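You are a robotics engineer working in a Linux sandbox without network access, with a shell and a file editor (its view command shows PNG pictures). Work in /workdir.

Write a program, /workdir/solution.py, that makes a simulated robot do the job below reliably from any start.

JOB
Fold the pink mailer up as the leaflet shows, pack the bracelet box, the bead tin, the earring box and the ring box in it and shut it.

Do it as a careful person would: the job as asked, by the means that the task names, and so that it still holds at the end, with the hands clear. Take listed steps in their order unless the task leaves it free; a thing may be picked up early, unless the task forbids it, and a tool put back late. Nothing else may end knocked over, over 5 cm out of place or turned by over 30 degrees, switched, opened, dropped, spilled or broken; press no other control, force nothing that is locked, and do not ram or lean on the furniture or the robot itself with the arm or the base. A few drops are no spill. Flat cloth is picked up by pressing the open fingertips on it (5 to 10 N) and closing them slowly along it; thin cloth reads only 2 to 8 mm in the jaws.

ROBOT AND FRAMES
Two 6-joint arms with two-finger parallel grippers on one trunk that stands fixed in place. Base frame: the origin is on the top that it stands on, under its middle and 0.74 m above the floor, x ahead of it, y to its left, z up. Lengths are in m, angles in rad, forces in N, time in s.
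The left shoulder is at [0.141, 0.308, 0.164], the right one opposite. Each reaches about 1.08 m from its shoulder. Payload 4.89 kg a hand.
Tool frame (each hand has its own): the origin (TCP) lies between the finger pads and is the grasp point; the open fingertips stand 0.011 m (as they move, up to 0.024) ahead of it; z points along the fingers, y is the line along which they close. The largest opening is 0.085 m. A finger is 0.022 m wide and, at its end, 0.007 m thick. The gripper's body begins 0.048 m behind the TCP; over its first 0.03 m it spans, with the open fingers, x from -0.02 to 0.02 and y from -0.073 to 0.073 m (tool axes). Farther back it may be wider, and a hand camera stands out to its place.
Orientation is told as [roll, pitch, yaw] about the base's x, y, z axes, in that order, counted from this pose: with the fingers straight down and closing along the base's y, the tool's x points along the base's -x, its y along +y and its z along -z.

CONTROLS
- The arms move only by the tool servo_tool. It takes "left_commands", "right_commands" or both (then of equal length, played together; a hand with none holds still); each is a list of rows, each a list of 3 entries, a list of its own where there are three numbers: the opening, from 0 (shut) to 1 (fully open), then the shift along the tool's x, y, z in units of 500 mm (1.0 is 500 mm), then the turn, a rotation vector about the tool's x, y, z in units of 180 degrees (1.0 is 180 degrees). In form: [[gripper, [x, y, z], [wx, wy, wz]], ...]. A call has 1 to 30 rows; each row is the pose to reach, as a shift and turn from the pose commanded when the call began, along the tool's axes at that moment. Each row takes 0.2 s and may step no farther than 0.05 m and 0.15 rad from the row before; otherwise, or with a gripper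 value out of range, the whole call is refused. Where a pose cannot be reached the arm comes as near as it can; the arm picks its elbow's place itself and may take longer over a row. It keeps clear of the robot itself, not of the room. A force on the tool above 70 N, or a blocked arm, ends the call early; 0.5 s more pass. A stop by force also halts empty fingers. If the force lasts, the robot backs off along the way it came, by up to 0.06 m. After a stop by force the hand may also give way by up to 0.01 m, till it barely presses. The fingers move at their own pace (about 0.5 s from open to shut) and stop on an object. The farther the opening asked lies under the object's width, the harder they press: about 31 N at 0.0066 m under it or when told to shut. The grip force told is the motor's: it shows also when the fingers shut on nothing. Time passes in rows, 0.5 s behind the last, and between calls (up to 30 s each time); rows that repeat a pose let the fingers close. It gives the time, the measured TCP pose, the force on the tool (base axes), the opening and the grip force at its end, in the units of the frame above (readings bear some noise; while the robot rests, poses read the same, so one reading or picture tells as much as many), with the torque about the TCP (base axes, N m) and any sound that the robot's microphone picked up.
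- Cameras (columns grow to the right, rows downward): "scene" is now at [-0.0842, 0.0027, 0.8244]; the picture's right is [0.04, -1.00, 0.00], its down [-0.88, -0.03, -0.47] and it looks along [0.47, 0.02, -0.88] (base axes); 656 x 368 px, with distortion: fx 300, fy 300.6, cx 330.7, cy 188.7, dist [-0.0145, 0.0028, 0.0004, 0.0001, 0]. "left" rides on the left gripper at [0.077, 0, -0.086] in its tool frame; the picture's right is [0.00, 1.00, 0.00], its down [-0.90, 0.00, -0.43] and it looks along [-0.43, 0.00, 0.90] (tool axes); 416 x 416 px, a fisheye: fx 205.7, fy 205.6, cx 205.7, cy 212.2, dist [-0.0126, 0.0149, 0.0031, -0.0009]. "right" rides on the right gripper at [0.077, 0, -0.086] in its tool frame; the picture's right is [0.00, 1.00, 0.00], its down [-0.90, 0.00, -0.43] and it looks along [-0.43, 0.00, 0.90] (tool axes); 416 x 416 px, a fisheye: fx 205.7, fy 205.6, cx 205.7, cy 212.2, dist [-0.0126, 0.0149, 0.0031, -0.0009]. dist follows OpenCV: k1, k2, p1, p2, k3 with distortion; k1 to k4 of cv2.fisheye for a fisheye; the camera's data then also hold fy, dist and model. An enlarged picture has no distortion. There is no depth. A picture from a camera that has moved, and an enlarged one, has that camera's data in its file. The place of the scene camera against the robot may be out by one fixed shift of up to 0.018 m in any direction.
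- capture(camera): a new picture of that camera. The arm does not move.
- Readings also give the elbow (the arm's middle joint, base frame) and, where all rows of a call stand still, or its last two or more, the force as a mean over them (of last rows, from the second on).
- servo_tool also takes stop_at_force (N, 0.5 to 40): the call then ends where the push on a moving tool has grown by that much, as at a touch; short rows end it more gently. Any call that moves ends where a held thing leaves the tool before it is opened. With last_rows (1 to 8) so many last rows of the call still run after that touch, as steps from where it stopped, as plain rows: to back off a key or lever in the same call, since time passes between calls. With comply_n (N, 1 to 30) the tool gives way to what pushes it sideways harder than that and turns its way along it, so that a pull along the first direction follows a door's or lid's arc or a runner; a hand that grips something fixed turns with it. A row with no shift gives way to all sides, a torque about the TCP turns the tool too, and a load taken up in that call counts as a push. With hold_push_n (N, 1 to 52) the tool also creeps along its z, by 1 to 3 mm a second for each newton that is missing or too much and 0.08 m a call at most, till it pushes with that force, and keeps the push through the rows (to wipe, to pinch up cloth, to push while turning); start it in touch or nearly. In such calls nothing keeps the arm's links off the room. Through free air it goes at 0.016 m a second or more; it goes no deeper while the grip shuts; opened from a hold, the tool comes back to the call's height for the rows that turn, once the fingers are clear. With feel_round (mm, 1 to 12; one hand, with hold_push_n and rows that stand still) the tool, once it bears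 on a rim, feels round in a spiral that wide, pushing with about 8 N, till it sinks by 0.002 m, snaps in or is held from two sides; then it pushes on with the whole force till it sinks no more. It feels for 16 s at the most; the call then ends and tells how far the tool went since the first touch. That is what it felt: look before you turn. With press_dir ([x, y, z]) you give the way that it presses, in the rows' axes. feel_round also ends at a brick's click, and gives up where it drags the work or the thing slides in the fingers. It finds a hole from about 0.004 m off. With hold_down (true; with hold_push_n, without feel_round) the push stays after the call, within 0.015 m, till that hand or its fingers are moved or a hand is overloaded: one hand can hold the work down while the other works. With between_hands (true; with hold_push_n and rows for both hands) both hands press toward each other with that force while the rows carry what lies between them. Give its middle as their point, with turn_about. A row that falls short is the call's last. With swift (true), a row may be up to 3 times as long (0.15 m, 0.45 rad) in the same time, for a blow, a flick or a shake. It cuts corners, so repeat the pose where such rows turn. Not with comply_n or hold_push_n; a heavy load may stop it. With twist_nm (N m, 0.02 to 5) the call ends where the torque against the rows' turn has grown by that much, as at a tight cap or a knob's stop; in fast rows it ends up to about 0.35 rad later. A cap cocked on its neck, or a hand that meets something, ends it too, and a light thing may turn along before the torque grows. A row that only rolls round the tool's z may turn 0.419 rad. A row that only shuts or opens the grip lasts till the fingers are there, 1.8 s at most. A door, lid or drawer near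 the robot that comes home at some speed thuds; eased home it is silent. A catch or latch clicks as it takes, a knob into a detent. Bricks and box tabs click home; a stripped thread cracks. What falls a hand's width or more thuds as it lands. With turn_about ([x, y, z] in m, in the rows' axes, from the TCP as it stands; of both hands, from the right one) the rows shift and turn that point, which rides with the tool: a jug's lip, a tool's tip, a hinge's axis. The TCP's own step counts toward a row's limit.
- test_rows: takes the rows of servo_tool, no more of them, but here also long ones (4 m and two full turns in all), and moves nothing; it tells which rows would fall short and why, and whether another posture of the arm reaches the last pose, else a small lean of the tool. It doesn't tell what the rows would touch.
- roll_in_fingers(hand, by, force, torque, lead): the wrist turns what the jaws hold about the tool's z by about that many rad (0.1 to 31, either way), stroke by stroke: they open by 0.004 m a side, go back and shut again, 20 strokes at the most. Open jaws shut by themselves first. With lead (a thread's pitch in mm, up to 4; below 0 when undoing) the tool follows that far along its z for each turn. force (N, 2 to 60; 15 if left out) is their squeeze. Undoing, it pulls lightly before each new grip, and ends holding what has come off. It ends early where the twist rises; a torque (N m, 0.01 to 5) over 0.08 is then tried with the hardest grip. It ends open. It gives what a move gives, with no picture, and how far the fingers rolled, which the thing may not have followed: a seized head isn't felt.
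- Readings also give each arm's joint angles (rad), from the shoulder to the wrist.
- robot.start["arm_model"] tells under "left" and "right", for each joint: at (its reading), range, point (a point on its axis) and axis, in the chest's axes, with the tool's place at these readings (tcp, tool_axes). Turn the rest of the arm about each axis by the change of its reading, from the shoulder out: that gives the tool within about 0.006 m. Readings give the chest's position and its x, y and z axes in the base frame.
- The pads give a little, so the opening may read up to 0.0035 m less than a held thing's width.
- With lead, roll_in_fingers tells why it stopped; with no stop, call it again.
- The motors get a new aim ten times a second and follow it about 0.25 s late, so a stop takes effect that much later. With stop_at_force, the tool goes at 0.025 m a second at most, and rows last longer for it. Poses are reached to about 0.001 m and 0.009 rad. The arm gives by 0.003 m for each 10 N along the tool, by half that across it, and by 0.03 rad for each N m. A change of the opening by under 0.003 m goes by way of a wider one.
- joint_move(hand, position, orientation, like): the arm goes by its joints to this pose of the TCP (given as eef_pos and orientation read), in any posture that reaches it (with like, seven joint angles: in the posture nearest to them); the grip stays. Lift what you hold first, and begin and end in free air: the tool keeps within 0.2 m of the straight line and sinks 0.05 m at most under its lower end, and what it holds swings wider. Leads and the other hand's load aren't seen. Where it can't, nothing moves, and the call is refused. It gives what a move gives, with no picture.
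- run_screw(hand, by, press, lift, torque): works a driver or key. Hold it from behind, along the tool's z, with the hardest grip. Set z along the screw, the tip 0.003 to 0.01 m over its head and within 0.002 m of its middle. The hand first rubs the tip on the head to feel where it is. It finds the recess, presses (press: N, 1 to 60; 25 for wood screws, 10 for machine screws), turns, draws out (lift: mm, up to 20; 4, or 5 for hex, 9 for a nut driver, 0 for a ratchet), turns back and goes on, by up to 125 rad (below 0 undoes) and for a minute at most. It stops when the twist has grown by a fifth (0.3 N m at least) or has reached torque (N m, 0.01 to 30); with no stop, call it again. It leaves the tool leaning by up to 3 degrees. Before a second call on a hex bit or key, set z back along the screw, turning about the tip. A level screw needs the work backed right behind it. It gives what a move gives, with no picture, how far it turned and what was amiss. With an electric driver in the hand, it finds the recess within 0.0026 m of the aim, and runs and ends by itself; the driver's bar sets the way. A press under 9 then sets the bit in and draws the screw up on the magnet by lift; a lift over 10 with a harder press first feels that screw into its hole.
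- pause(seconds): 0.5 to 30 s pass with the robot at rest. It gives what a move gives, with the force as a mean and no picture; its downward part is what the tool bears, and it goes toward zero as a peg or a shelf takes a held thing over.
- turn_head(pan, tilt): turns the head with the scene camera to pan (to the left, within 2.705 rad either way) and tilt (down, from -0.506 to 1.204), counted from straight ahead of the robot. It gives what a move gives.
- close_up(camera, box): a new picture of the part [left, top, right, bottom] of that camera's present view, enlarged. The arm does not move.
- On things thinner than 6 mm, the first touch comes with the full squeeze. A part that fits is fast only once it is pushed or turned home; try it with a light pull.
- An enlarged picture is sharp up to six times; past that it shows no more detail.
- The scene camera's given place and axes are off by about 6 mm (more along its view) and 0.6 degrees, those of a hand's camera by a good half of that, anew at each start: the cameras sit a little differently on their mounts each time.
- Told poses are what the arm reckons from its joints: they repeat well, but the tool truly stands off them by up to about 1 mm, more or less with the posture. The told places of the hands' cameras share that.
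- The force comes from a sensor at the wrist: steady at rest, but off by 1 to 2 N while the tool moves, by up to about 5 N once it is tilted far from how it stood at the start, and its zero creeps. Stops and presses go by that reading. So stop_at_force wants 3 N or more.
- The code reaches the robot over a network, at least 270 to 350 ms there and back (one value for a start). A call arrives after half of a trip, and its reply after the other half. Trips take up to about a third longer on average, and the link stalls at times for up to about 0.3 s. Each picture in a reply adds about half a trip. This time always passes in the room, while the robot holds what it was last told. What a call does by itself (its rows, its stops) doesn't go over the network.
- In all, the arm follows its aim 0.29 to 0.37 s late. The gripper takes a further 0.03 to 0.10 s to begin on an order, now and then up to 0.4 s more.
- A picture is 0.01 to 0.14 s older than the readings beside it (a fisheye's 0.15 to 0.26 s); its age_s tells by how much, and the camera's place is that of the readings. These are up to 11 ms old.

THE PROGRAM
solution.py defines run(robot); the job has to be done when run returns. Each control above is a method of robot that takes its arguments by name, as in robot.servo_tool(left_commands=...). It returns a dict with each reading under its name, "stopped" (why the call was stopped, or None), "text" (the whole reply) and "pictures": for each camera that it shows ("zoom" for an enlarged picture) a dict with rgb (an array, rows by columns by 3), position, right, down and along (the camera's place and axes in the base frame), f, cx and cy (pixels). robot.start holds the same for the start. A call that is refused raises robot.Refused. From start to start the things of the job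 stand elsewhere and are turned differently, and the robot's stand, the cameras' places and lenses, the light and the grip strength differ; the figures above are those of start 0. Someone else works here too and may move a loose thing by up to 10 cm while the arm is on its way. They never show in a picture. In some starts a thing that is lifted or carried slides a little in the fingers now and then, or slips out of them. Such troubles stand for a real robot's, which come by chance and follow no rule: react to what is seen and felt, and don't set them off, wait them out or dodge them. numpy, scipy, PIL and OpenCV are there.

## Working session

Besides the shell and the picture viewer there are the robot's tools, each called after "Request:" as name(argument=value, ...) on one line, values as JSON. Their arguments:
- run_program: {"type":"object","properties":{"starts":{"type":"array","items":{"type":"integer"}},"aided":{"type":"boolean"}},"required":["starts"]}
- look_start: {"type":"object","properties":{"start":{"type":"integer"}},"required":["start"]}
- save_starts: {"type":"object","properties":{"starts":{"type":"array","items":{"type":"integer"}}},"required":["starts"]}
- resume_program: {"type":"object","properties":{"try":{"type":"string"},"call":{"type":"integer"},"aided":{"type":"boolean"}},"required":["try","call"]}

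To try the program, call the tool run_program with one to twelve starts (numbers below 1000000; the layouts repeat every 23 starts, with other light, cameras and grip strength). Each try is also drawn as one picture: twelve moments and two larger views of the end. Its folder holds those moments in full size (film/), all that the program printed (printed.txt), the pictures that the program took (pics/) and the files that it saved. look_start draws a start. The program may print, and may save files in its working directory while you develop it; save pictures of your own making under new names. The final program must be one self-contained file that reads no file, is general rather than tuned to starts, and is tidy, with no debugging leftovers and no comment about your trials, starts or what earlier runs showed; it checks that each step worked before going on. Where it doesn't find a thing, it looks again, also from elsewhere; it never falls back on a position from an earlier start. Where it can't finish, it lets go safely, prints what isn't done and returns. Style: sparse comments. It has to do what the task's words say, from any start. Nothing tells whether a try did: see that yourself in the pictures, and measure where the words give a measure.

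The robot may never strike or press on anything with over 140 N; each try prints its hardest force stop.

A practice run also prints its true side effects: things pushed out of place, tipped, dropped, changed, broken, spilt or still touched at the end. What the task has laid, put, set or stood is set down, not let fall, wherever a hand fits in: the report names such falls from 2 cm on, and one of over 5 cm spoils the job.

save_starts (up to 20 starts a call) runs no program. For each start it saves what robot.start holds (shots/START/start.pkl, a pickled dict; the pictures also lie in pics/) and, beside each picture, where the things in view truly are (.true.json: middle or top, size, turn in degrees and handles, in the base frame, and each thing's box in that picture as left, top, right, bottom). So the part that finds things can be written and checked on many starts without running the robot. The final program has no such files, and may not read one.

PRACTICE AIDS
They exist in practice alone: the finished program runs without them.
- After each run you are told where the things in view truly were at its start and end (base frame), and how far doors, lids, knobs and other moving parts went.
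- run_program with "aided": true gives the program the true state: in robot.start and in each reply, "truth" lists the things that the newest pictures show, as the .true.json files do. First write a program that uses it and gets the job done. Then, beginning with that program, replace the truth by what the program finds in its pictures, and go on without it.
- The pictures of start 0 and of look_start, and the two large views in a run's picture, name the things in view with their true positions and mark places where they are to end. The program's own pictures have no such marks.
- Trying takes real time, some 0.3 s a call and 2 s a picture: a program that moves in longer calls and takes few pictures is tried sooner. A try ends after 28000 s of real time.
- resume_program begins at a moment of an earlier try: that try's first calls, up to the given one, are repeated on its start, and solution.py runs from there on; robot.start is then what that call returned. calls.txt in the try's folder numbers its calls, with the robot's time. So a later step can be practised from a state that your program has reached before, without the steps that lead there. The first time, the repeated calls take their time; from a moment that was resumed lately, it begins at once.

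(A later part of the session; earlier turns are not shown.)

Request:
run_program(starts=[185,186,187,188,189,191,194,196,198,199,206,192], aided=false)

```text
start 185: the program ran to its end; ended at 1115 s after 475 calls; force stops 0; side effects: none; picture: runs/048_start185/film.png
truly, at the start (base frame, m): pink mailer middle [0.056, 0.175, 0.001], turned -106.0 degrees; bracelet box middle [0.13, -0.206, 0.016], turned 96.0 degrees; pink mailer inside top [0.06, 0.174, 0.002], turned -106.0 degrees; bead tin middle [0.206, -0.196, 0.017], turned 93.0 degrees; earring box middle [0.285, -0.185, 0.017], turned 102.0 degrees; ring box middle [0.364, -0.174, 0.017], turned 94.0 degrees; mailer leaflet middle [0.494, 0.173, 0.133], turned -79.0 degrees; purple beaded t-shirt middle [0.584, -0.201, 0.034], its own corners (two of the hem, then the upper outer ends) [[0.505, -0.209, 0.001], [0.576, -0.197, 0.001], [0.633, -0.299, 0.001], [0.529, -0.125, 0.001]], the middle of its top edge [0.671, -0.225, 0.008], 20% lying open; order tray middle [0.25, -0.19, 0.006], turned 98.0 degrees; pink mailer tuck flap middle [0.302, 0.104, 0.001], turned to -0.0 degrees (shut 90.0, open 0.0)
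truly, at the end (base frame, m): pink mailer middle [0.218, 0.122, 0.001], turned -109.0 degrees; pink mailer inside top [0.222, 0.121, 0.002], turned -109.0 degrees; teal beaded t-shirt middle [0.576, 0.501, 0.034], its own corners (two of the hem, then the upper outer ends) [[0.655, 0.509, 0.001], [0.584, 0.497, 0.001], [0.527, 0.599, 0.001], [0.631, 0.425, 0.001]], the middle of its top edge [0.489, 0.525, 0.008], 20% lying open; mailer leaflet middle [0.494, 0.173, 0.133], turned -79.0 degrees; pink mailer left wall top middle [0.246, 0.201, 0.063], turned to 89.9 degrees (shut 90.0, open 0.0); pink mailer left outer wall middle [0.246, 0.203, 0.032], turned to 89.6 degrees (shut 90.0, open 0.0); pink mailer left lid wing middle [0.246, 0.193, 0.038], turned to 91.8 degrees (shut 90.0, open 0.0); pink mailer left inner wall middle [0.245, 0.198, 0.033], turned to 89.5 degrees (shut 90.0, open 0.0)
truly, parts that move: pink mailer tuck flap turns from 90 (shut) to 0 (open) degrees: -0 at the start, -0 to 106.6 on the way, 85.5 at the end; pink mailer back wall turns from 90 (shut) to 0 (open) degrees: -0 at the start, -0 to 144.1 on the way, 88.2 at the end; pink mailer lid turns from 90 (shut) to 0 (open) degrees: -0 at the start, -61.4 to 93.9 on the way, 93.9 at the end; pink mailer left back ear turns from 90 (shut) to 0 (open) degrees: 0 at the start, -12.5 to 150.6 on the way, 89.5 at the end; pink mailer left lid wing turns from 90 (shut) to 0 (open) degrees: 0 at the start, 0 to 172 on the way, 91.8 at the end; pink mailer right back ear turns from 90 (shut) to 0 (open) degrees: 0 at the start, -12.5 to 146.4 on the way, 89.5 at the end; pink mailer right lid wing turns from 90 (shut) to 0 (open) degrees: 0 at the start, 0 to 171.7 on the way, 94.3 at the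 end; pink mailer left outer wall turns from 90 (shut) to 0 (open) degrees: -0 at the start, -0 to 90.4 on the way, 89.6 at the end
The mailer is folded, packed and shut.

start 186: the program ran to its end; ended at 1010 s after 447 calls; force stops 0; side effects: none; picture: runs/048_start186/film.png
truly, at the start (base frame, m): pink mailer middle [0.246, -0.152, 0.001], turned 81.0 degrees; bracelet box middle [0.286, 0.389, 0.016], turned -20.0 degrees; pink mailer inside top [0.242, -0.151, 0.002], turned 81.0 degrees; bead tin middle [0.262, 0.316, 0.017], turned -23.0 degrees; earring box middle [0.237, 0.24, 0.017], turned -14.0 degrees; ring box middle [0.212, 0.164, 0.017], turned -22.0 degrees; pink mailer right front ear middle [0.347, -0.058, 0.001], turned to -0.0 degrees (shut 90.0, open 0.0); pink mailer front wall middle [0.331, -0.165, 0.001], turned to 0.0 degrees (shut 90.0, open 0.0); pink mailer right inner wall middle [0.274, 0.029, 0.001], turned to 0.0 degrees (shut 90.0, open 0.0); pink mailer right wall top middle [0.269, -0.003, 0.001], turned to 0.0 degrees (shut 90.0, open 0.0); pink mailer right outer wall middle [0.264, -0.036, 0.001], turned to -0.0 degrees (shut 90.0, open 0.0); order tray middle [0.248, 0.273, 0.006], turned -18.0 degrees; pink mailer left front ear middle [0.313, -0.272, 0.001], turned to -0.0 degrees (shut 90.0, open 0.0)
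truly, at the end (base frame, m): pink mailer middle [0.267, -0.129, 0.001], turned -66.0 degrees; pink mailer inside top [0.27, -0.127, 0.002], turned -66.0 degrees; pink mailer right wall top middle [0.301, -0.205, 0.063], turned to 95.2 degrees (shut 90.0, open 0.0); pink mailer right outer wall middle [0.302, -0.207, 0.032], turned to 89.6 degrees (shut 90.0, open 0.0); pink mailer right lid wing middle [0.298, -0.198, 0.038], turned to 93.3 degrees (shut 90.0, open 0.0); pink mailer right inner wall middle [0.3, -0.203, 0.032], turned to 84.1 degrees (shut 90.0, open 0.0); order tray middle [0.248, 0.273, 0.006], turned -18.0 degrees; pink mailer lid middle [0.267, -0.129, 0.061], turned to 91.6 degrees (shut 90.0, open 0.0)
truly, parts that move: pink mailer right front ear turns from 90 (shut) to 0 (open) degrees: -0 at the start, -21.8 to 148.6 on the way, 89.5 at the end; pink mailer front wall turns from 90 (shut) to 0 (open) degrees: 0 at the start, 0 to 147.1 on the way, 89.8 at the end; pink mailer right inner wall turns from 90 (shut) to 0 (open) degrees: 0 at the start, 0 to 107.2 on the way, 84.1 at the end; pink mailer right wall top turns from 90 (shut) to 0 (open) degrees: 0 at the start, 0 to 102.4 on the way, 95.2 at the end; pink mailer right outer wall turns from 90 (shut) to 0 (open) degrees: -0 at the start, -0 to 90.4 on the way, 89.6 at the end; pink mailer left front ear turns from 90 (shut) to 0 (open) degrees: -0 at the start, -21.8 to 147.4 on the way, 89.5 at the end; pink mailer right back ear turns from 90 (shut) to 0 (open) degrees: 0 at the start, -13.6 to 147.7 on the way, 89.5 at the end; pink mailer back wall turns from 90 (shut) to 0 (open) degrees: -0 at the start, -0 to 144.6 on the way, 90.6 at the end
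Trying again: the right hand missed the earring box
The mailer is folded, packed and shut.

start 187: the program ran to its end; ended at 964 s after 439 calls; force stops 0; side effects: none; picture: runs/048_start187/film.png
truly, at the start (base frame, m): pink mailer middle [0.041, 0.151, 0.001], turned -83.0 degrees; bracelet box middle [0.276, -0.382, 0.016], turned -165.0 degrees; pink mailer inside top [0.045, 0.152, 0.002], turned -83.0 degrees; bead tin middle [0.254, -0.309, 0.017], turned -168.0 degrees; earring box middle [0.23, -0.232, 0.017], turned -159.0 degrees; ring box middle [0.207, -0.156, 0.017], turned -167.0 degrees; mailer leaflet middle [0.496, 0.154, 0.133], turned -90.0 degrees; purple beaded t-shirt middle [0.584, -0.201, 0.034], its own corners (two of the hem, then the upper outer ends) [[0.505, -0.209, 0.001], [0.576, -0.197, 0.001], [0.633, -0.298, 0.001], [0.53, -0.125, 0.001]], the middle of its top edge [0.671, -0.225, 0.008], 20% lying open; pink mailer right lid wing middle [0.225, 0.071, 0.001], turned to 0.0 degrees (shut 90.0, open 0.0); pink mailer tuck flap middle [0.294, 0.181, 0.001], turned to -0.0 degrees (shut 90.0, open 0.0); order tray middle [0.241, -0.266, 0.006], turned -163.0 degrees; pink mailer lid middle [0.212, 0.171, 0.001], turned to -0.0 degrees (shut 90.0, open 0.0); pink mailer right back ear middle [0.138, 0.054, 0.001], turned to 0.0 degrees (shut 90.0, open 0.0)
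truly, at the end (base frame, m): pink mailer inside top [0.217, 0.117, 0.002], turned -112.0 degrees; teal beaded t-shirt middle [0.576, 0.501, 0.034], its own corners (two of the hem, then the upper outer ends) [[0.655, 0.509, 0.001], [0.584, 0.497, 0.001], [0.527, 0.599, 0.001], [0.63, 0.426, 0.001]], the middle of its top edge [0.489, 0.525, 0.008], 20% lying open; mailer leaflet middle [0.496, 0.154, 0.133], turned -90.0 degrees; pink mailer left wall top middle [0.245, 0.196, 0.063], turned to 95.7 degrees (shut 90.0, open 0.0); order tray middle [0.241, -0.266, 0.006], turned -163.0 degrees; pink mailer left outer wall middle [0.245, 0.198, 0.032], turned to 89.6 degrees (shut 90.0, open 0.0); pink mailer left inner wall middle [0.243, 0.193, 0.032], turned to 83.6 degrees (shut 90.0, open 0.0)
truly, parts that move: pink mailer right lid wing turns from 90 (shut) to 0 (open) degrees: 0 at the start, 0 to 172 on the way, 91 at the end; pink mailer tuck flap turns from 90 (shut) to 0 (open) degrees: -0 at the start, -0.3 to 110.7 on the way, 89.5 at the end; pink mailer lid turns from 90 (shut) to 0 (open) degrees: -0 at the start, -61.7 to 90.1 on the way, 90.1 at the end; pink mailer right back ear turns from 90 (shut) to 0 (open) degrees: 0 at the start, -12.9 to 147.9 on the way, 89.5 at the end; pink mailer back wall turns from 90 (shut) to 0 (open) degrees: -0 at the start, -0 to 144.3 on the way, 91.1 at the end; pink mailer left lid wing turns from 90 (shut) to 0 (open) degrees: 0 at the start, 0 to 170.1 on the way, 90.6 at the end; pink mailer left back ear turns from 90 (shut) to 0 (open) degrees: 0 at the start, -12.9 to 148.9 on the way, 89.5 at the end; pink mailer left outer wall turns from 90 (shut) to 0 (open) degrees: -0 at the start, -0 to 90.4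 on the way, 89.6 at the end
The mailer is folded, packed and shut.

start 188: the program ran to its end; ended at 955 s after 415 calls; force stops 0; side effects: none; picture: runs/048_start188/film.png
truly, at the start (base frame, m): pink mailer middle [0.216, -0.151, 0.001], turned 66.0 degrees; bracelet box middle [0.246, 0.231, 0.016], turned -100.0 degrees; pink mailer inside top [0.212, -0.149, 0.002], turned 66.0 degrees; bead tin middle [0.17, 0.242, 0.017], turned -103.0 degrees; earring box middle [0.09, 0.253, 0.017], turned -94.0 degrees; ring box middle [0.011, 0.264, 0.017], turned -102.0 degrees; pink mailer right inner wall middle [0.29, 0.016, 0.001], turned to 0.0 degrees (shut 90.0, open 0.0); pink mailer right wall top middle [0.277, -0.014, 0.001], turned to 0.0 degrees (shut 90.0, open 0.0); pink mailer right front ear middle [0.338, -0.087, 0.001], turned to -0.0 degrees (shut 90.0, open 0.0); pink mailer right outer wall middle [0.263, -0.044, 0.001], turned to -0.0 degrees (shut 90.0, open 0.0); pink mailer right back ear middle [0.182, -0.017, 0.001], turned to 0.0 degrees (shut 90.0, open 0.0); pink mailer front wall middle [0.295, -0.186, 0.001], turned to 0.0 degrees (shut 90.0, open 0.0); pink mailer back wall middle [0.136, -0.116, 0.001], turned to -0.0 degrees (shut 90.0, open 0.0); pink mailer right lid wing middle [0.098, 0.012, 0.001], turned to 0.0 degrees (shut 90.0, open 0.0)
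truly, at the end (base frame, m): pink mailer inside top [0.258, -0.129, 0.002], turned -75.0 degrees; pink mailer right wall top middle [0.276, -0.211, 0.063], turned to 90.1 degrees (shut 90.0, open 0.0); pink mailer right outer wall middle [0.277, -0.213, 0.032], turned to 89.6 degrees (shut 90.0, open 0.0); pink mailer right lid wing middle [0.274, -0.204, 0.038], turned to 91.7 degrees (shut 90.0, open 0.0); pink mailer right inner wall middle [0.276, -0.208, 0.033], turned to 89.2 degrees (shut 90.0, open 0.0)
truly, parts that move: pink mailer right inner wall turns from 90 (shut) to 0 (open) degrees: 0 at the start, 0 to 101.6 on the way, 89.2 at the end; pink mailer right wall top turns from 90 (shut) to 0 (open) degrees: 0 at the start, 0 to 101.1 on the way, 90.1 at the end; pink mailer right front ear turns from 90 (shut) to 0 (open) degrees: -0 at the start, -21.6 to 148.5 on the way, 89.5 at the end; pink mailer right outer wall turns from 90 (shut) to 0 (open) degrees: -0 at the start, -0 to 90.4 on the way, 89.6 at the end; pink mailer right back ear turns from 90 (shut) to 0 (open) degrees: 0 at the start, -11.8 to 146.9 on the way, 89.5 at the end; pink mailer front wall turns from 90 (shut) to 0 (open) degrees: 0 at the start, 0 to 146.7 on the way, 89.1 at the end; pink mailer back wall turns from 90 (shut) to 0 (open) degrees: -0 at the start, -0 to 143.7 on the way, 91.2 at the end; pink mailer right lid wing turns from 90 (shut) to 0 (open) degrees: 0 at the start, 0 to 172 on the way, 91.7 at the end
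The mailer is folded, packed and shut.

start 189: the program ran to its end; ended at 466 s after 185 calls; force stops 1, the hardest at 70 N; side effects: none; picture: runs/048_start189/film.png
truly, at the start (base frame, m): pink mailer middle [0.096, 0.15, 0.001], turned -95.0 degrees; bracelet box middle [0.308, -0.281, 0.016], turned -89.0 degrees; pink mailer inside top [0.1, 0.15, 0.002], turned -95.0 degrees; bead tin middle [0.231, -0.285, 0.017], turned -92.0 degrees; earring box middle [0.152, -0.288, 0.017], turned -83.0 degrees; ring box middle [0.072, -0.292, 0.017], turned -91.0 degrees; mailer leaflet middle [0.49, 0.128, 0.133], turned -101.0 degrees; purple beaded t-shirt middle [0.584, -0.201, 0.034], its own corners (two of the hem, then the upper outer ends) [[0.505, -0.209, 0.001], [0.576, -0.197, 0.001], [0.633, -0.299, 0.001], [0.529, -0.125, 0.001]], the middle of its top edge [0.671, -0.225, 0.008], 20% lying open; pink mailer right lid wing middle [0.261, 0.035, 0.001], turned to 0.0 degrees (shut 90.0, open 0.0); pink mailer tuck flap middle [0.351, 0.129, 0.001], turned to -0.0 degrees (shut 90.0, open 0.0); pink mailer lid middle [0.269, 0.136, 0.001], turned to -0.0 degrees (shut 90.0, open 0.0)
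truly, at the end (base frame, m): pink mailer middle [0.177, 0.14, 0.042], turned -39.0 degrees; bracelet box middle [0.308, -0.281, 0.016], turned -89.0 degrees; pink mailer inside top [0.179, 0.143, 0.039], turned -39.0 degrees; bead tin middle [0.231, -0.285, 0.017], turned -92.0 degrees; earring box middle [0.152, -0.288, 0.017], turned -83.0 degrees; ring box middle [0.072, -0.292, 0.017], turned -91.0 degrees; pink mailer tuck flap middle [0.325, 0.321, 0.004], turned to 0.7 degrees (shut 90.0, open 0.0); teal beaded t-shirt middle [0.576, 0.501, 0.034], its own corners (two of the hem, then the upper outer ends) [[0.655, 0.509, 0.001], [0.584, 0.497, 0.001], [0.527, 0.599, 0.001], [0.631, 0.425, 0.001]], the middle of its top edge [0.489, 0.525, 0.008], 20% lying open; pink mailer lid middle [0.273, 0.258, 0.014], turned to -26.2 degrees (shut 90.0, open 0.0); pink mailer left lid wing middle [0.195, 0.322, 0.014], turned to -0.3 degrees (shut 90.0, open 0.0); mailer leaflet middle [0.49, 0.128, 0.133], turned -101.0 degrees; pink mailer right lid wing middle [0.352, 0.195, 0.014], turned to 0.3 degrees (shut 90.0, open 0.0)
truly, parts that move: pink mailer right lid wing turns from 90 (shut) to 0 (open) degrees: 0 at the start, 0 to 0.3 on the way, 0.3 at the end; pink mailer tuck flap turns from 90 (shut) to 0 (open) degrees: -0 at the start, -0.1 to 5 on the way, 0.7 at the end; pink mailer lid turns from 90 (shut) to 0 (open) degrees: -0 at the start, -52.3 to 13.7 on the way, -26.2 at the end; pink mailer back wall turns from 90 (shut) to 0 (open) degrees: -0 at the start, -0 to 144.6 on the way, 65.8 at the end; pink mailer left back ear turns from 90 (shut) to 0 (open) degrees: 0 at the start, -13.5 to 0.4 on the way, -0.5 at the end; pink mailer left lid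 wing turns from 90 (shut) to 0 (open) degrees: 0 at the start, -0.3 to 0.2 on the way, -0.3 at the end; pink mailer left outer wall turns from 90 (shut) to 0 (open) degrees: -0 at the start, -0 to 0.5 on the way, 0 at the end; pink mailer left wall top turns from 90 (shut) to 0 (open) degrees: 0 at the start, 0 to 0 on the way, -0 at the end
Once more: cannot make out the mailer
Once more: cannot make out the mailer
Stopped: cannot make out the mailer. Not done: right front ear, left back ear, left front ear, left outer wall, right outer wall, left inner wall, right inner wall, right wing, left wing, tuck, bracelet box, bead tin, earring box, ring box, lid.

start 191: the program ran to its end; ended at 293 s after 117 calls; force stops 1, the hardest at 70 N; side effects: none; picture: runs/048_start191/film.png
truly, at the start (base frame, m): pink mailer middle [0.043, 0.153, 0.001], turned -78.0 degrees; bracelet box middle [0.212, -0.079, 0.016], turned 18.0 degrees; pink mailer inside top [0.047, 0.154, 0.002], turned -78.0 degrees; bead tin middle [0.238, -0.151, 0.017], turned 15.0 degrees; earring box middle [0.265, -0.227, 0.017], turned 24.0 degrees; ring box middle [0.292, -0.302, 0.017], turned 16.0 degrees; mailer leaflet middle [0.458, 0.148, 0.133], turned -91.0 degrees; purple beaded t-shirt middle [0.584, -0.201, 0.034], its own corners (two of the hem, then the upper outer ends) [[0.505, -0.209, 0.001], [0.576, -0.197, 0.001], [0.633, -0.298, 0.001], [0.53, -0.125, 0.001]], the middle of its top edge [0.671, -0.225, 0.008], 20% lying open; pink mailer tuck flap middle [0.293, 0.205, 0.001], turned to -0.0 degrees (shut 90.0, open 0.0); pink mailer right lid wing middle [0.234, 0.09, 0.001], turned to 0.0 degrees (shut 90.0, open 0.0); order tray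 middle [0.253, -0.194, 0.006], turned 20.0 degrees; pink mailer lid middle [0.212, 0.188, 0.001], turned to -0.0 degrees (shut 90.0, open 0.0)
truly, at the end (base frame, m): pink mailer middle [0.027, 0.188, 0.001], turned -100.0 degrees; bracelet box middle [0.212, -0.079, 0.016], turned 18.0 degrees; pink mailer inside top [0.031, 0.188, 0.002], turned -100.0 degrees; bead tin middle [0.238, -0.151, 0.017], turned 15.0 degrees; earring box middle [0.265, -0.227, 0.017], turned 24.0 degrees; ring box middle [0.292, -0.302, 0.017], turned 16.0 degrees; pink mailer left lid wing middle [0.166, 0.265, 0.096], turned to -0.1 degrees (shut 90.0, open 0.0); pink mailer tuck flap middle [0.205, 0.155, 0.152], turned to 0.6 degrees (shut 90.0, open 0.0); teal beaded t-shirt middle [0.576, 0.501, 0.034], its own corners (two of the hem, then the upper outer ends) [[0.655, 0.509, 0.001], [0.584, 0.497, 0.001], [0.527, 0.599, 0.001], [0.63, 0.426, 0.001]], the middle of its top edge [0.489, 0.525, 0.008], 20% lying open; mailer leaflet middle [0.458, 0.148, 0.133], turned -91.0 degrees
truly, parts that move: pink mailer tuck flap turns from 90 (shut) to 0 (open) degrees: -0 at the start, -0 to 5.3 on the way, 0.6 at the end; pink mailer right lid wing turns from 90 (shut) to 0 (open) degrees: 0 at the start, 0 to 0.1 on the way, 0.1 at the end; pink mailer lid turns from 90 (shut) to 0 (open) degrees: -0 at the start, -51.6 to 15 on the way, -21.8 at the end; pink mailer back wall turns from 90 (shut) to 0 (open) degrees: -0 at the start, -0 to 135.6 on the way, 65.2 at the end; pink mailer right back ear turns from 90 (shut) to 0 (open) degrees: 0 at the start, -1.1 to 0 on the way, -1.1 at the end; pink mailer left back ear turns from 90 (shut) to 0 (open) degrees: 0 at the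 start, -1.1 to 0 on the way, -1.1 at the end; pink mailer left lid wing turns from 90 (shut) to 0 (open) degrees: 0 at the start, -0.1 to 0 on the way, -0.1 at the end; pink mailer right outer wall turns from 90 (shut) to 0 (open) degrees: -0 at the start, -0 to 0.1 on the way, 0 at the end
Trying again: no room for the right back ear
Trying again: no room for the right back ear
Trying again: no room for the right back ear
Trying again: no room for the right back ear
Trying again: no room for the right back ear
Stopped: the right back ear, right front ear, left back ear, left front ear would not go. Not done: right back ear, right front ear, left back ear, left front ear, left outer wall, right outer wall, left inner wall, right inner wall, right wing, left wing, tuck, bracelet box, bead tin, earring box, ring box, lid.

start 194: the program ran to its end; ended at 965 s after 451 calls; force stops 0; side effects: none; picture: runs/048_start194/film.png
truly, at the start (base frame, m): pink mailer middle [0.045, 0.178, 0.001], turned -72.0 degrees; bracelet box middle [0.187, -0.261, 0.016], turned 106.0 degrees; pink mailer inside top [0.049, 0.179, 0.002], turned -72.0 degrees; bead tin middle [0.26, -0.237, 0.017], turned 103.0 degrees; earring box middle [0.336, -0.211, 0.017], turned 112.0 degrees; ring box middle [0.412, -0.186, 0.017], turned 104.0 degrees; mailer leaflet middle [0.454, 0.167, 0.133], turned -84.0 degrees; purple beaded t-shirt middle [0.584, -0.201, 0.034], its own corners (two of the hem, then the upper outer ends) [[0.505, -0.209, 0.001], [0.576, -0.197, 0.001], [0.633, -0.298, 0.001], [0.53, -0.125, 0.001]], the middle of its top edge [0.671, -0.225, 0.008], 20% lying open; order tray middle [0.303, -0.222, 0.006], turned 108.0 degrees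; pink mailer tuck flap middle [0.289, 0.255, 0.001], turned to -0.0 degrees (shut 90.0, open 0.0); pink mailer right lid wing middle [0.242, 0.134, 0.001], turned to 0.0 degrees (shut 90.0, open 0.0); pink mailer lid middle [0.21, 0.23, 0.001], turned to -0.0 degrees (shut 90.0, open 0.0); teal beaded t-shirt middle [0.576, 0.501, 0.034], its own corners (two of the hem, then the upper outer ends) [[0.655, 0.509, 0.001], [0.584, 0.497, 0.001], [0.527, 0.599, 0.001], [0.63, 0.426, 0.001]], the middle of its top edge [0.489, 0.525, 0.008], 20% lying open
truly, at the end (base frame, m): pink mailer middle [0.199, 0.036, 0.001], turned -107.0 degrees; pink mailer inside top [0.203, 0.035, 0.002], turned -107.0 degrees; mailer leaflet middle [0.454, 0.167, 0.133], turned -84.0 degrees; teal beaded t-shirt middle [0.576, 0.501, 0.034], its own corners (two of the hem, then the upper outer ends) [[0.655, 0.509, 0.001], [0.584, 0.497, 0.001], [0.527, 0.599, 0.001], [0.63, 0.426, 0.001]], the middle of its top edge [0.489, 0.525, 0.008], 20% lying open; order tray middle [0.303, -0.222, 0.006], turned 108.0 degrees
truly, parts that move: pink mailer tuck flap turns from 90 (shut) to 0 (open) degrees: -0 at the start, -0 to 108.6 on the way, 89.1 at the end; pink mailer right lid wing turns from 90 (shut) to 0 (open) degrees: 0 at the start, 0 to 172 on the way, 91.1 at the end; pink mailer lid turns from 90 (shut) to 0 (open) degrees: -0 at the start, -63.3 to 90.5 on the way, 90.5 at the end; pink mailer back wall turns from 90 (shut) to 0 (open) degrees: -0 at the start, -0 to 144.7 on the way, 91.1 at the end; pink mailer right back ear turns from 90 (shut) to 0 (open) degrees: 0 at the start, -13.8 to 147.8 on the way, 89.5 at the end; pink mailer left lid wing turns from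 90 (shut) to 0 (open) degrees: 0 at the start, 0 to 171.6 on the way, 92.9 at the end; pink mailer left back ear turns from 90 (shut) to 0 (open) degrees: 0 at the start, -13.8 to 146.5 on the way, 89.5 at the end; pink mailer right outer wall turns from 90 (shut) to 0 (open) degrees: -0 at the start, -0 to 90.4 on the way, 89.6 at the end
Trying again: the left hand missed the earring box
The mailer is folded, packed and shut.

start 196: the program ran to its end; ended at 1005 s after 434 calls; force stops 0; side effects: none; picture: runs/048_start196/film.png
truly, at the start (base frame, m): pink mailer middle [0.247, -0.132, 0.001], turned 93.0 degrees; bracelet box middle [0.273, 0.222, 0.016], turned -104.0 degrees; pink mailer inside top [0.243, -0.133, 0.002], turned 93.0 degrees; bead tin middle [0.198, 0.238, 0.017], turned -107.0 degrees; earring box middle [0.12, 0.255, 0.017], turned -98.0 degrees; ring box middle [0.042, 0.273, 0.017], turned -106.0 degrees; pink mailer right front ear middle [0.327, -0.02, 0.001], turned to -0.0 degrees (shut 90.0, open 0.0); pink mailer front wall middle [0.334, -0.128, 0.001], turned to 0.0 degrees (shut 90.0, open 0.0); pink mailer right wall top middle [0.24, 0.018, 0.001], turned to 0.0 degrees (shut 90.0, open 0.0); pink mailer right inner wall middle [0.239, 0.051, 0.001], turned to 0.0 degrees (shut 90.0, open 0.0); pink mailer right outer wall middle [0.242, -0.016, 0.001], turned to -0.0 degrees (shut 90.0, open 0.0); pink mailer left front ear middle [0.338, -0.236, 0.001], turned to -0.0 degrees (shut 90.0, open 0.0); pink mailer right back ear middle [0.157, -0.028, 0.001], turned to 0.0 degrees (shut 90.0, open 0.0); pink mailer back wall middle [0.16, -0.137, 0.001], turned to -0.0 degrees (shut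 90.0, open 0.0)
truly, at the end (base frame, m): pink mailer inside top [0.275, -0.162, 0.002], turned -90.0 degrees; pink mailer right wall top middle [0.272, -0.246, 0.063], turned to 89.4 degrees (shut 90.0, open 0.0); pink mailer right lid wing middle [0.271, -0.239, 0.038], turned to 91.9 degrees (shut 90.0, open 0.0); pink mailer right outer wall middle [0.272, -0.248, 0.032], turned to 89.6 degrees (shut 90.0, open 0.0); pink mailer right inner wall middle [0.272, -0.243, 0.033], turned to 89.9 degrees (shut 90.0, open 0.0); pink mailer lid middle [0.271, -0.162, 0.061], turned to 91.0 degrees (shut 90.0, open 0.0); pink mailer back wall middle [0.327, -0.161, 0.032], turned to 90.9 degrees (shut 90.0, open 0.0)
truly, parts that move: pink mailer right front ear turns from 90 (shut) to 0 (open) degrees: -0 at the start, -20.9 to 147.5 on the way, 89.5 at the end; pink mailer front wall turns from 90 (shut) to 0 (open) degrees: 0 at the start, 0 to 146.8 on the way, 89.4 at the end; pink mailer right wall top turns from 90 (shut) to 0 (open) degrees: 0 at the start, -0.2 to 101.2 on the way, 89.4 at the end; pink mailer right inner wall turns from 90 (shut) to 0 (open) degrees: 0 at the start, -0.2 to 107.6 on the way, 89.9 at the end; pink mailer right outer wall turns from 90 (shut) to 0 (open) degrees: -0 at the start, -0 to 90.4 on the way, 89.6 at the end; pink mailer left front ear turns from 90 (shut) to 0 (open) degrees: -0 at the start, -20.9 to 149.4 on the way, 89.5 at the end; pink mailer right back ear turns from 90 (shut) to 0 (open) degrees: 0 at the start, -6.8 to 146.2 on the way, 89.5 at the end; pink mailer back wall turns from 90 (shut) to 0 (open) degrees: -0 at the start, -0 to 141.2 on the way, 90.9 at the end
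The mailer is folded, packed and shut.

start 198: the program ran to its end; ended at 939 s after 416 calls; force stops 0; side effects: none; picture: runs/048_start198/film.png
truly, at the start (base frame, m): pink mailer middle [0.221, -0.121, 0.001], turned 57.0 degrees; bracelet box middle [0.244, 0.267, 0.016], turned -96.0 degrees; pink mailer inside top [0.218, -0.119, 0.002], turned 57.0 degrees; bead tin middle [0.167, 0.272, 0.017], turned -99.0 degrees; earring box middle [0.088, 0.279, 0.017], turned -90.0 degrees; ring box middle [0.008, 0.285, 0.017], turned -98.0 degrees; pink mailer right inner wall middle [0.322, 0.032, 0.001], turned to 0.0 degrees (shut 90.0, open 0.0); pink mailer right front ear middle [0.352, -0.078, 0.001], turned to -0.0 degrees (shut 90.0, open 0.0); pink mailer right wall top middle [0.304, 0.005, 0.001], turned to 0.0 degrees (shut 90.0, open 0.0); pink mailer right outer wall middle [0.286, -0.023, 0.001], turned to -0.0 degrees (shut 90.0, open 0.0); pink mailer front wall middle [0.294, -0.168, 0.001], turned to 0.0 degrees (shut 90.0, open 0.0); pink mailer right back ear middle [0.209, 0.016, 0.001], turned to 0.0 degrees (shut 90.0, open 0.0); pink mailer back wall middle [0.148, -0.073, 0.001], turned to -0.0 degrees (shut 90.0, open 0.0); pink mailer right lid wing middle [0.131, 0.059, 0.001], turned to 0.0 degrees (shut 90.0, open 0.0); pink mailer left front ear middle [0.233, -0.258, 0.001], turned to -0.0 degrees (shut 90.0, open 0.0)
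truly, at the end (base frame, m): pink mailer inside top [0.267, -0.151, 0.002], turned -81.0 degrees; pink mailer right wall top middle [0.276, -0.234, 0.063], turned to 95.3 degrees (shut 90.0, open 0.0); pink mailer right lid wing middle [0.275, -0.228, 0.038], turned to 91.3 degrees (shut 90.0, open 0.0); pink mailer right outer wall middle [0.276, -0.237, 0.032], turned to 89.6 degrees (shut 90.0, open 0.0); pink mailer right inner wall middle [0.276, -0.232, 0.032], turned to 84.0 degrees (shut 90.0, open 0.0); pink mailer lid middle [0.264, -0.152, 0.061], turned to 91.4 degrees (shut 90.0, open 0.0)
truly, parts that move: pink mailer right inner wall turns from 90 (shut) to 0 (open) degrees: 0 at the start, 0 to 96.7 on the way, 84 at the end; pink mailer right front ear turns from 90 (shut) to 0 (open) degrees: -0 at the start, -23.4 to 146.8 on the way, 89.5 at the end; pink mailer right wall top turns from 90 (shut) to 0 (open) degrees: 0 at the start, 0 to 101.9 on the way, 95.3 at the end; pink mailer right outer wall turns from 90 (shut) to 0 (open) degrees: -0 at the start, -0.1 to 90.4 on the way, 89.6 at the end; pink mailer front wall turns from 90 (shut) to 0 (open) degrees: 0 at the start, 0 to 147.6 on the way, 89.7 at the end; pink mailer right back ear turns from 90 (shut) to 0 (open) degrees: 0 at the start, -13.6 to 147.3 on the way, 89.5 at the end; pink mailer back wall turns from 90 (shut) to 0 (open) degrees: -0 at the start, -0 to 144.6 on the way, 90.7 at the end; pink mailer right lid wing turns from 90 (shut) to 0 (open) degrees: 0 at the start, 0 to 172 on the way, 91.3 at the end
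The mailer is folded, packed and shut.

start 199: the program ran to its end; ended at 1149 s after 490 calls; force stops 0; side effects: none; picture: runs/048_start199/film.png
truly, at the start (base frame, m): pink mailer middle [0.074, 0.153, 0.001], turned -85.0 degrees; bracelet box middle [0.356, -0.277, 0.016], turned -112.0 degrees; pink mailer inside top [0.078, 0.153, 0.002], turned -85.0 degrees; bead tin middle [0.284, -0.25, 0.017], turned -115.0 degrees; earring box middle [0.209, -0.222, 0.017], turned -106.0 degrees; ring box middle [0.134, -0.195, 0.017], turned -114.0 degrees; mailer leaflet middle [0.476, 0.17, 0.133], turned -92.0 degrees; purple beaded t-shirt middle [0.584, -0.201, 0.034], its own corners (two of the hem, then the upper outer ends) [[0.505, -0.209, 0.001], [0.576, -0.197, 0.001], [0.633, -0.298, 0.001], [0.53, -0.125, 0.001]], the middle of its top edge [0.671, -0.225, 0.008], 20% lying open; pink mailer right lid wing middle [0.256, 0.067, 0.001], turned to 0.0 degrees (shut 90.0, open 0.0); pink mailer tuck flap middle [0.329, 0.174, 0.001], turned to -0.0 degrees (shut 90.0, open 0.0); pink mailer lid middle [0.247, 0.167, 0.001], turned to -0.0 degrees (shut 90.0, open 0.0); pink mailer right back ear middle [0.168, 0.052, 0.001], turned to 0.0 degrees (shut 90.0, open 0.0); order tray middle [0.242, -0.235, 0.006], turned -110.0 degrees; pink mailer back wall middle [0.161, 0.16, 0.001], turned to -0.0 degrees (shut 90.0, open 0.0); pink mailer left lid wing middle [0.239, 0.268, 0.001], turned to 0.0 degrees (shut 90.0, open 0.0)
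truly, at the end (base frame, m): pink mailer inside top [0.215, 0.067, 0.002], turned -66.0 degrees; mailer leaflet middle [0.476, 0.17, 0.133], turned -92.0 degrees; teal beaded t-shirt middle [0.576, 0.501, 0.034], its own corners (two of the hem, then the upper outer ends) [[0.655, 0.509, 0.001], [0.584, 0.497, 0.001], [0.527, 0.599, 0.001], [0.63, 0.426, 0.001]], the middle of its top edge [0.489, 0.525, 0.008], 20% lying open; order tray middle [0.242, -0.235, 0.006], turned -110.0 degrees
truly, parts that move: pink mailer right lid wing turns from 90 (shut) to 0 (open) degrees: 0 at the start, 0 to 172 on the way, 93 at the end; pink mailer tuck flap turns from 90 (shut) to 0 (open) degrees: -0 at the start, -1.3 to 111.4 on the way, 89.4 at the end; pink mailer lid turns from 90 (shut) to 0 (open) degrees: -0 at the start, -63 to 90.3 on the way, 90.3 at the end; pink mailer right back ear turns from 90 (shut) to 0 (open) degrees: 0 at the start, -13.9 to 147.9 on the way, 89.5 at the end; pink mailer back wall turns from 90 (shut) to 0 (open) degrees: -0 at the start, -0 to 144.8 on the way, 91.2 at the end; pink mailer left lid wing turns from 90 (shut) to 0 (open) degrees: 0 at the start, 0 to 169.6 on the way, 92.8 at the end; pink mailer left back ear turns from 90 (shut) to 0 (open) degrees: 0 at the start, -13.9 to 147.4 on the way, 89.5 at the end; pink mailer left outer wall turns from 90 (shut) to 0 (open) degrees: -0 at the start, -0 to 90.4 on the way, 89.6 at the end
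Trying again: no free way for the left arm
Trying again: no free way for the left arm
The mailer is folded, packed and shut.

start 206: the program ran to its end; ended at 923 s after 414 calls; force stops 0; side effects: none; picture: runs/048_start206/film.png
truly, at the start (base frame, m): pink mailer middle [0.217, -0.175, 0.001], turned 79.0 degrees; bracelet box middle [0.008, 0.267, 0.016], turned 64.0 degrees; pink mailer inside top [0.213, -0.174, 0.002], turned 79.0 degrees; bead tin middle [0.078, 0.236, 0.017], turned 61.0 degrees; earring box middle [0.151, 0.204, 0.017], turned 70.0 degrees; ring box middle [0.225, 0.172, 0.017], turned 62.0 degrees; pink mailer right front ear middle [0.321, -0.085, 0.001], turned to -0.0 degrees (shut 90.0, open 0.0); pink mailer front wall middle [0.302, -0.191, 0.001], turned to 0.0 degrees (shut 90.0, open 0.0)
truly, at the end (base frame, m): pink mailer inside top [0.276, -0.164, 0.002], turned -84.0 degrees; pink mailer right wall top middle [0.281, -0.247, 0.063], turned to 94.4 degrees (shut 90.0, open 0.0); pink mailer right lid wing middle [0.28, -0.241, 0.038], turned to 90.7 degrees (shut 90.0, open 0.0); pink mailer right outer wall middle [0.281, -0.25, 0.032], turned to 89.6 degrees (shut 90.0, open 0.0); pink mailer right inner wall middle [0.28, -0.245, 0.032], turned to 84.9 degrees (shut 90.0, open 0.0); pink mailer lid middle [0.273, -0.164, 0.062], turned to 90.8 degrees (shut 90.0, open 0.0); pink mailer back wall middle [0.328, -0.159, 0.032], turned to 90.7 degrees (shut 90.0, open 0.0)
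truly, parts that move: pink mailer right front ear turns from 90 (shut) to 0 (open) degrees: -0 at the start, -18.2 to 149.3 on the way, 89.5 at the end; pink mailer front wall turns from 90 (shut) to 0 (open) degrees: 0 at the start, 0 to 145.8 on the way, 89.6 at the end; pink mailer right wall top turns from 90 (shut) to 0 (open) degrees: 0 at the start, -0.1 to 102.6 on the way, 94.4 at the end; pink mailer right outer wall turns from 90 (shut) to 0 (open) degrees: -0 at the start, -0.1 to 90.4 on the way, 89.6 at the end; pink mailer right inner wall turns from 90 (shut) to 0 (open) degrees: 0 at the start, 0 to 105.9 on the way, 84.9 at the end; pink mailer right back ear turns from 90 (shut) to 0 (open) degrees: 0 at the start, -12.3 to 147 on the way, 89.5 at the end; pink mailer back wall turns from 90 (shut) to 0 (open) degrees: -0 at the start, -0 to 144 on the way, 90.7 at the end; pink mailer left front ear turns from 90 (shut) to 0 (open) degrees: -0 at the start, -18.2 to 148.3 on the way, 89.5 at the end
The mailer is folded, packed and shut.

start 192: the program ran to its end; ended at 978 s after 435 calls; force stops 0; side effects: none; picture: runs/048_start192/film.png
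truly, at the start (base frame, m): pink mailer middle [0.234, -0.122, 0.001], turned 89.0 degrees; bracelet box middle [0.261, 0.361, 0.016], turned -18.0 degrees; pink mailer inside top [0.23, -0.122, 0.002], turned 89.0 degrees; bead tin middle [0.24, 0.287, 0.018], turned -21.0 degrees; earring box middle [0.217, 0.21, 0.018], turned -12.0 degrees; ring box middle [0.195, 0.134, 0.018], turned -20.0 degrees; pink mailer right front ear middle [0.321, -0.015, 0.001], turned to -0.0 degrees (shut 90.0, open 0.0); pink mailer front wall middle [0.321, -0.123, 0.001], turned to -0.0 degrees (shut 90.0, open 0.0); pink mailer left front ear middle [0.318, -0.231, 0.001], turned to -0.0 degrees (shut 90.0, open 0.0); pink mailer right outer wall middle [0.236, -0.005, 0.001], turned to 0.1 degrees (shut 90.0, open 0.0); pink mailer right wall top middle [0.236, 0.028, 0.001], turned to -0.1 degrees (shut 90.0, open 0.0); pink mailer right inner wall middle [0.236, 0.061, 0.001], turned to -0.1 degrees (shut 90.0, open 0.0); order tray middle [0.227, 0.244, 0.007], turned -16.0 degrees
truly, at the end (base frame, m): pink mailer middle [0.257, -0.17, 0.001], turned -90.0 degrees; pink mailer inside top [0.261, -0.17, 0.002], turned -90.0 degrees; pink mailer right wall top middle [0.257, -0.254, 0.063], turned to 92.7 degrees (shut 90.0, open 0.0); pink mailer right lid wing middle [0.262, -0.247, 0.038], turned to 91.3 degrees (shut 90.0, open 0.0); pink mailer right outer wall middle [0.257, -0.256, 0.032], turned to 89.6 degrees (shut 90.0, open 0.0); pink mailer right inner wall middle [0.257, -0.251, 0.032], turned to 86.7 degrees (shut 90.0, open 0.0); pink mailer lid middle [0.263, -0.17, 0.062], turned to 95.5 degrees (shut 90.0, open 0.0); pink mailer back wall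 middle [0.316, -0.17, 0.032], turned to 85.6 degrees (shut 90.0, open 0.0)
truly, parts that move: pink mailer right front ear turns from 90 (shut) to 0 (open) degrees: -0 at the start, -20.9 to 146.4 on the way, 89.5 at the end; pink mailer front wall turns from 90 (shut) to 0 (open) degrees: -0 at the start, -0 to 146.8 on the way, 90.4 at the end; pink mailer left front ear turns from 90 (shut) to 0 (open) degrees: -0 at the start, -20.9 to 146.7 on the way, 89.5 at the end; pink mailer right outer wall turns from 90 (shut) to 0 (open) degrees: 0.1 at the start, 0 to 90.4 on the way, 89.6 at the end; pink mailer right wall top turns from 90 (shut) to 0 (open) degrees: -0.1 at the start, -0.1 to 99.6 on the way, 92.7 at the end; pink mailer right inner wall turns from 90 (shut) to 0 (open) degrees: -0.1 at the start, -0.1 to 107.6 on the way, 86.7 at the end; pink mailer right back ear turns from 90 (shut) to 0 (open) degrees: 0 at the start, -15 to 151.8 on the way, 89.5 at the end; pink mailer back wall turns from 90 (shut) to 0 (open) degrees: 0 at the start, 0 to 145.3 on the way, 85.6 at the end
Trying again: the earring box has moved
Trying again: the ring box has moved
The mailer is folded, packed and shut.
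```

```bash
cd /workdir; for s in 189 191; do echo == $s; awk '{printf "%s:%s:%s ",$1,$2,substr($4,1,2)} NF>4{print $0}' runs/048_start$s/calls.txt | cut -c1-2600; echo; ls runs/048_start$s/film | tr '\n' ' '; ls runs/048_start$s/pics | grep png | tr '\n' ' '; done; grep -n "def back_way" -A32 src/d_steps.py; grep -n "class Press" -A22 src/d_steps.py
```

```text
== 189
1:1.3:tu 2:2.8:se 3:8.6:se 4:11.7:se 5:12.1:ca 6:16.8:cl 7:20.8:se 8:21.1:ca 9:24.5:se 10:24.9:ca 11:30.3:se 12:32.0:se 13:32.4:ca 14:36.4:se 15:39.5:se 16:39.9:ca 17:45.3:se 18:49.7:se 19:53.6:se 20:54.0:cl 21:59.9:se 22:64.8:se 23:66.6:se 24:66.9:ca 25:68.9:se 26:70.2:se 27:71.7:se 28:73.9:se 29:75.7:se 30:76.0:cl 31:76.5:ca 32:78.5:se 33:78.8:ca 34:80.7:se 35:82.0:se 36:83.6:se 37:85.1:se 38:86.9:se 39:87.2:cl 40:87.7:ca 41:93.3:se 42:98.6:se 43:103.4:se 44:107.2:se 45:107.5:ca 46:108.0:ca 47:109.9:se 48:111.2:se 49:113.2:se 50:114.7:se 51:116.1:se 52:117.9:se 53:119.2:se 54:120.6:se 55:121.7:se 56:122.9:se 57:124.0:se 58:125.2:se 59:126.3:se 60:130.3:se 61:131.7:se 62:135.0:se 63:144.9:pa 64:146.6:se 65:148.4:se 66:148.7:cl 67:149.2:ca 68:149.8:ca 69:173.9:se 70:177.4:se 71:177.7:ca 72:179.8:se 73:182.6:se 74:189.1:se 75:192.1:se 76:193.6:se 77:195.2:se 78:195.5:cl 79:196.0:ca 80:200.7:se 81:205.1:se 82:207.9:se 83:208.2:ca 84:208.7:ca 85:210.8:se 86:212.2:se 87:214.2:se 88:215.8:se 89:217.2:se 90:219.0:se 91:220.3:se 92:221.5:se 93:222.7:se 94:223.8:se 95:225.0:se 96:226.1:se 97:229.9:se 98:233.0:se 99:235.2:se 100:237.1:se 101:239.9:se 102:241.3:se 103:243.8:se 104:253.7:pa 105:256.6:se 106:258.4:se 107:258.7:cl 108:259.2:ca 109:259.7:ca 110:271.1:se 111:274.7:se 112:275.0:ca 113:277.5:se 114:280.1:se 115:286.8:se 116:288.1:se 117:289.7:se 118:291.2:se 119:291.5:cl 120:292.1:ca 121:296.5:se 122:299.9:se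 123:300.3:ca 124:300.8:ca 125:302.9:se 126:304.2:se 127:306.2:se 128:308.1:se 129:311.5:se 130:321.3:pa 131:323.5:se 132:325.2:se 133:325.6:cl 134:326.1:ca 135:326.6:ca 136:328.7:se 137:330.3:se 138:330.6:ca 139:331.2:ca 140:333.2:se 141:334.6:se 142:336.3:se 143:338.2:se 144:341.7:se 145:351.5:pa 146:353.7:se 147:355.4:se 148:355.7:cl 149:356.2:ca 150:356.8:ca 151:362.7:se 152:367.9:se 153:368.2:ca 154:376.4:cl 155:381.2:se 156:381.7:ca 157:384.5:se 158:389.7:se 159:391.4:se 160:391.7:ca 161:392.8:cl 162:393.3:ca 163:393.7:ca 164:398.5:se 165:404.1:se 166:405.5:se 167:405.8:ca 168:414.5:cl 169:423.3:se 170:425.1:se 171:425.4:ca 172:426.5:cl 173:427.0:ca 174:433.3:se 175:434.7:se 176:435.0:ca 177:443.3:cl 178:448.2:se 179:448.5:ca 180:451.4:se 181:456.6:se 182:458.4:se 183:458.7:ca 184:461.8:se 185:465.6:se 

00_0s.png 01_30s.png 02_54s.png 03_79s.png 04_107s.png 05_126s.png 06_189s.png 07_224s.png 08_287s.png 09_363s.png 10_406s.png 11_466s.png 000_left.png 000_right.png 000_scene.png 006_scene.png 007_zoom.png 010_left.png 012_left.png 016_right.png 020_right.png 026_zoom.png 032_left.png 039_zoom.png 040_left.png 043_left.png 050_zoom.png 051_left.png 059_left.png 060_right.png 085_zoom.png 086_left.png 087_right.png 091_left.png 099_zoom.png 100_left.png 105_left.png 106_right.png 133_zoom.png 134_left.png 135_right.png 139_right.png 147_zoom.png 148_right.png 151_left.png 152_right.png 163_zoom.png 164_left.png 165_right.png 168_left.png 169_right.png 179_zoom.png 180_left.png 181_right.png 185_scene.png 186_zoom.png 188_left.png 193_right.png 194_zoom.png 195_left.png 196_right.png 200_scene.png 201_zoom.png 204_right.png 205_zoom.png 206_right.png 210_scene.png 211_zoom.png 213_left.png 218_right.png == 191
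1:1.4:tu 2:3.0:se 3:7.8:se 4:11.5:se 5:11.8:ca 6:16.7:cl 7:21.2:se 8:21.6:ca 9:25.2:se 10:25.6:ca 11:28.6:se 12:34.2:se 13:36.1:se 14:36.4:ca 15:40.0:se 16:40.3:ca 17:49.0:se 18:53.0:se 19:57.6:se 20:61.5:se 21:61.9:cl 22:68.2:se 23:72.8:se 24:73.2:ca 25:75.2:se 26:76.6:se 27:78.2:se 28:81.1:se 29:83.1:se 30:83.5:cl 31:84.0:ca 32:88.6:se 33:93.1:se 34:97.7:se 35:101.8:se 36:102.2:ca 37:102.8:ca 38:104.7:se 39:106.2:se 40:108.3:se 41:110.0:se 42:112.2:se 43:114.1:se 44:115.7:se 45:117.0:se 46:118.3:se 47:119.7:se 48:120.9:se 49:122.2:se 50:126.3:se 51:127.8:se 52:131.4:se 53:141.3:pa 54:143.2:se 55:145.1:se 56:145.6:cl 57:146.2:ca 58:146.8:ca 59:161.6:se 60:163.2:se 61:166.2:se 62:166.6:ca 63:168.9:se 64:171.6:se 65:173.9:se 66:175.5:se 67:177.3:se 68:177.6:cl 69:178.2:ca 70:186.7:se 71:188.0:se 72:192.6:se 73:201.1:se 74:203.2:se 75:203.6:ca 76:204.3:ca 77:206.3:se 78:207.8:se 79:209.8:se 80:211.5:se 81:212.9:se 82:214.9:se 83:216.3:se 84:217.6:se 85:218.9:se 86:220.2:se 87:221.6:se 88:225.4:se 89:228.7:se 90:231.1:se 91:233.2:se 92:236.3:se 93:237.8:se 94:240.5:se 95:250.3:pa 96:253.2:se 97:255.1:se 98:255.5:cl 99:256.1:ca 100:256.8:ca 101:261.1:cl 102:261.7:ca 103:262.2:ca 104:266.2:cl 105:266.8:ca 106:267.5:ca 107:271.7:cl 108:272.3:ca 109:272.9:ca 110:276.7:cl 111:277.4:ca 112:278.0:ca 113:282.1:cl 114:282.7:ca 115:283.4:ca 116:288.0:se 117:292.9:se 

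00_0s.png 01_21s.png 02_34s.png 03_58s.png 04_81s.png 05_98s.png 06_118s.png 07_141s.png 08_187s.png 09_225s.png 10_250s.png 11_293s.png 000_left.png 000_right.png 000_scene.png 006_scene.png 007_zoom.png 010_left.png 012_left.png 018_right.png 021_right.png 028_zoom.png 032_left.png 040_zoom.png 041_left.png 048_left.png 049_right.png 073_zoom.png 074_left.png 075_right.png 080_right.png 087_zoom.png 088_right.png 096_left.png 097_right.png 123_zoom.png 124_left.png 125_right.png 126_zoom.png 127_left.png 128_right.png 129_zoom.png 131_left.png 132_right.png 133_zoom.png 134_left.png 135_right.png 136_zoom.png 137_left.png 138_right.png 139_zoom.png 141_left.png 142_right.png 84:def back_way(x, camera, lean, over, raised):
85-    """Lifts the lid by its edge, slides down behind it and presses the wall over. The other hand bends the lid back."""
86-    def at(*poses):
87-        return [behind(56, r, a, lean, camera, aside=np.clip(x, -25, 25) - x) for r, a in poses]
88-
89-    swing = [behind(56, r, a, 25, camera) for r, a in ((214, 58), (212, 72), (212, 86), (205, 93))]
90-    return Way(*catch(56, 228.6, camera, 6, raised), Stroke(20, swing[:2], None, (3, 6)), Stroke(25, swing[2:], None, (5, 7)),
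91-               Stroke(20, at((150, 99), (48, 104)), None, (6, 7)), Stroke(10, at((48, 120)), None, (6, 8)),
92-               Stroke(4, at((48, 126), (46, over)), 'set', (7, 9)),
93-               Stroke(20, at((50, 100), (85, 38), (140, 26)), None, (9, 10))).placed((np.clip(x, -25, 25), 0, 90))
94-
95-
96-def ear_way(camera, first, last, entry, end):
97-    """For the right back ear. The hand leans one way at first, to pass the wing, and another at last."""
98-    a, b = (Pose((0, 0, 0), tool(camera, *lean)) for lean in (first, last))
99-
100-    def tip(x, y, u=0):
101-        return a.toward(b, u).shifted(x, y, 15)
102-
103-    return Way(Stroke(30, [tip(*entry[0]).back(60)] + [tip(*point) for point in entry]),
104-               Stroke(12, [tip(119, 55), tip(104, 25, 0.4), tip(78, 17, 0.8), tip(54, end, 1)], 'set'),
105-               Stroke(20, [tip(70, 26, 1).back(25), tip(70, 26, 1).back(90)]))
106-
107-
108-def outer_way(camera, raised):
109-    return Way(*catch(85.8, 129.9, camera, 14, raised), Stroke(14, [behind(85.8, 108, a, 25, camera) for a in (60, 76, 92)]),
110-               Stroke(25, [behind(85.8, r, a, 25, camera) for r, a in ((110, 72), (150, 66))]))
111-
112-
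113-def jaw(x, z, opening, lean, camera):
114-    """Jaws across the side wall, placed by the inner finger's tip."""
115-    return Pose(np.array([x, 0, z]) + opening / 2 * ry(lean) @ X, tool(camera, lean, 0), opening)
116-
228:class Press:
229-    """The other hand holds the base down."""
230-    push = 22
231-
232-    def __init__(self, x, y, camera, lean, toward, side=1):
233-        self.pose = touching(x, y, 0, tool(camera, lean, toward)).mirrored(side)
234-        self.poses = [self.pose, self.pose.back(95)]
235-
236-
237-class Brace:
238-    """The other hand stands on a back ear and draws the back wall upright by it."""
239-
240-    def __init__(self, camera, lean, toward, side):
241-        self.R, self.side = tool(camera, lean, toward), side
242-        self.poses = [self.at(92, -4), self.at(72, 0).back(55)]
243-
244-    def at(self, wall, above):
245-        y, z = 56 + 58.6 * cos(wall) - 20 * sin(wall), 0.9 + 58.6 * sin(wall) + 20 * cos(wall)
246-        return touching(83.5, y, z + above, self.R).mirrored(self.side)
247-
248-
249-class Rest:
250-    """The other hand stands with both fingertips on a side wall."""
```

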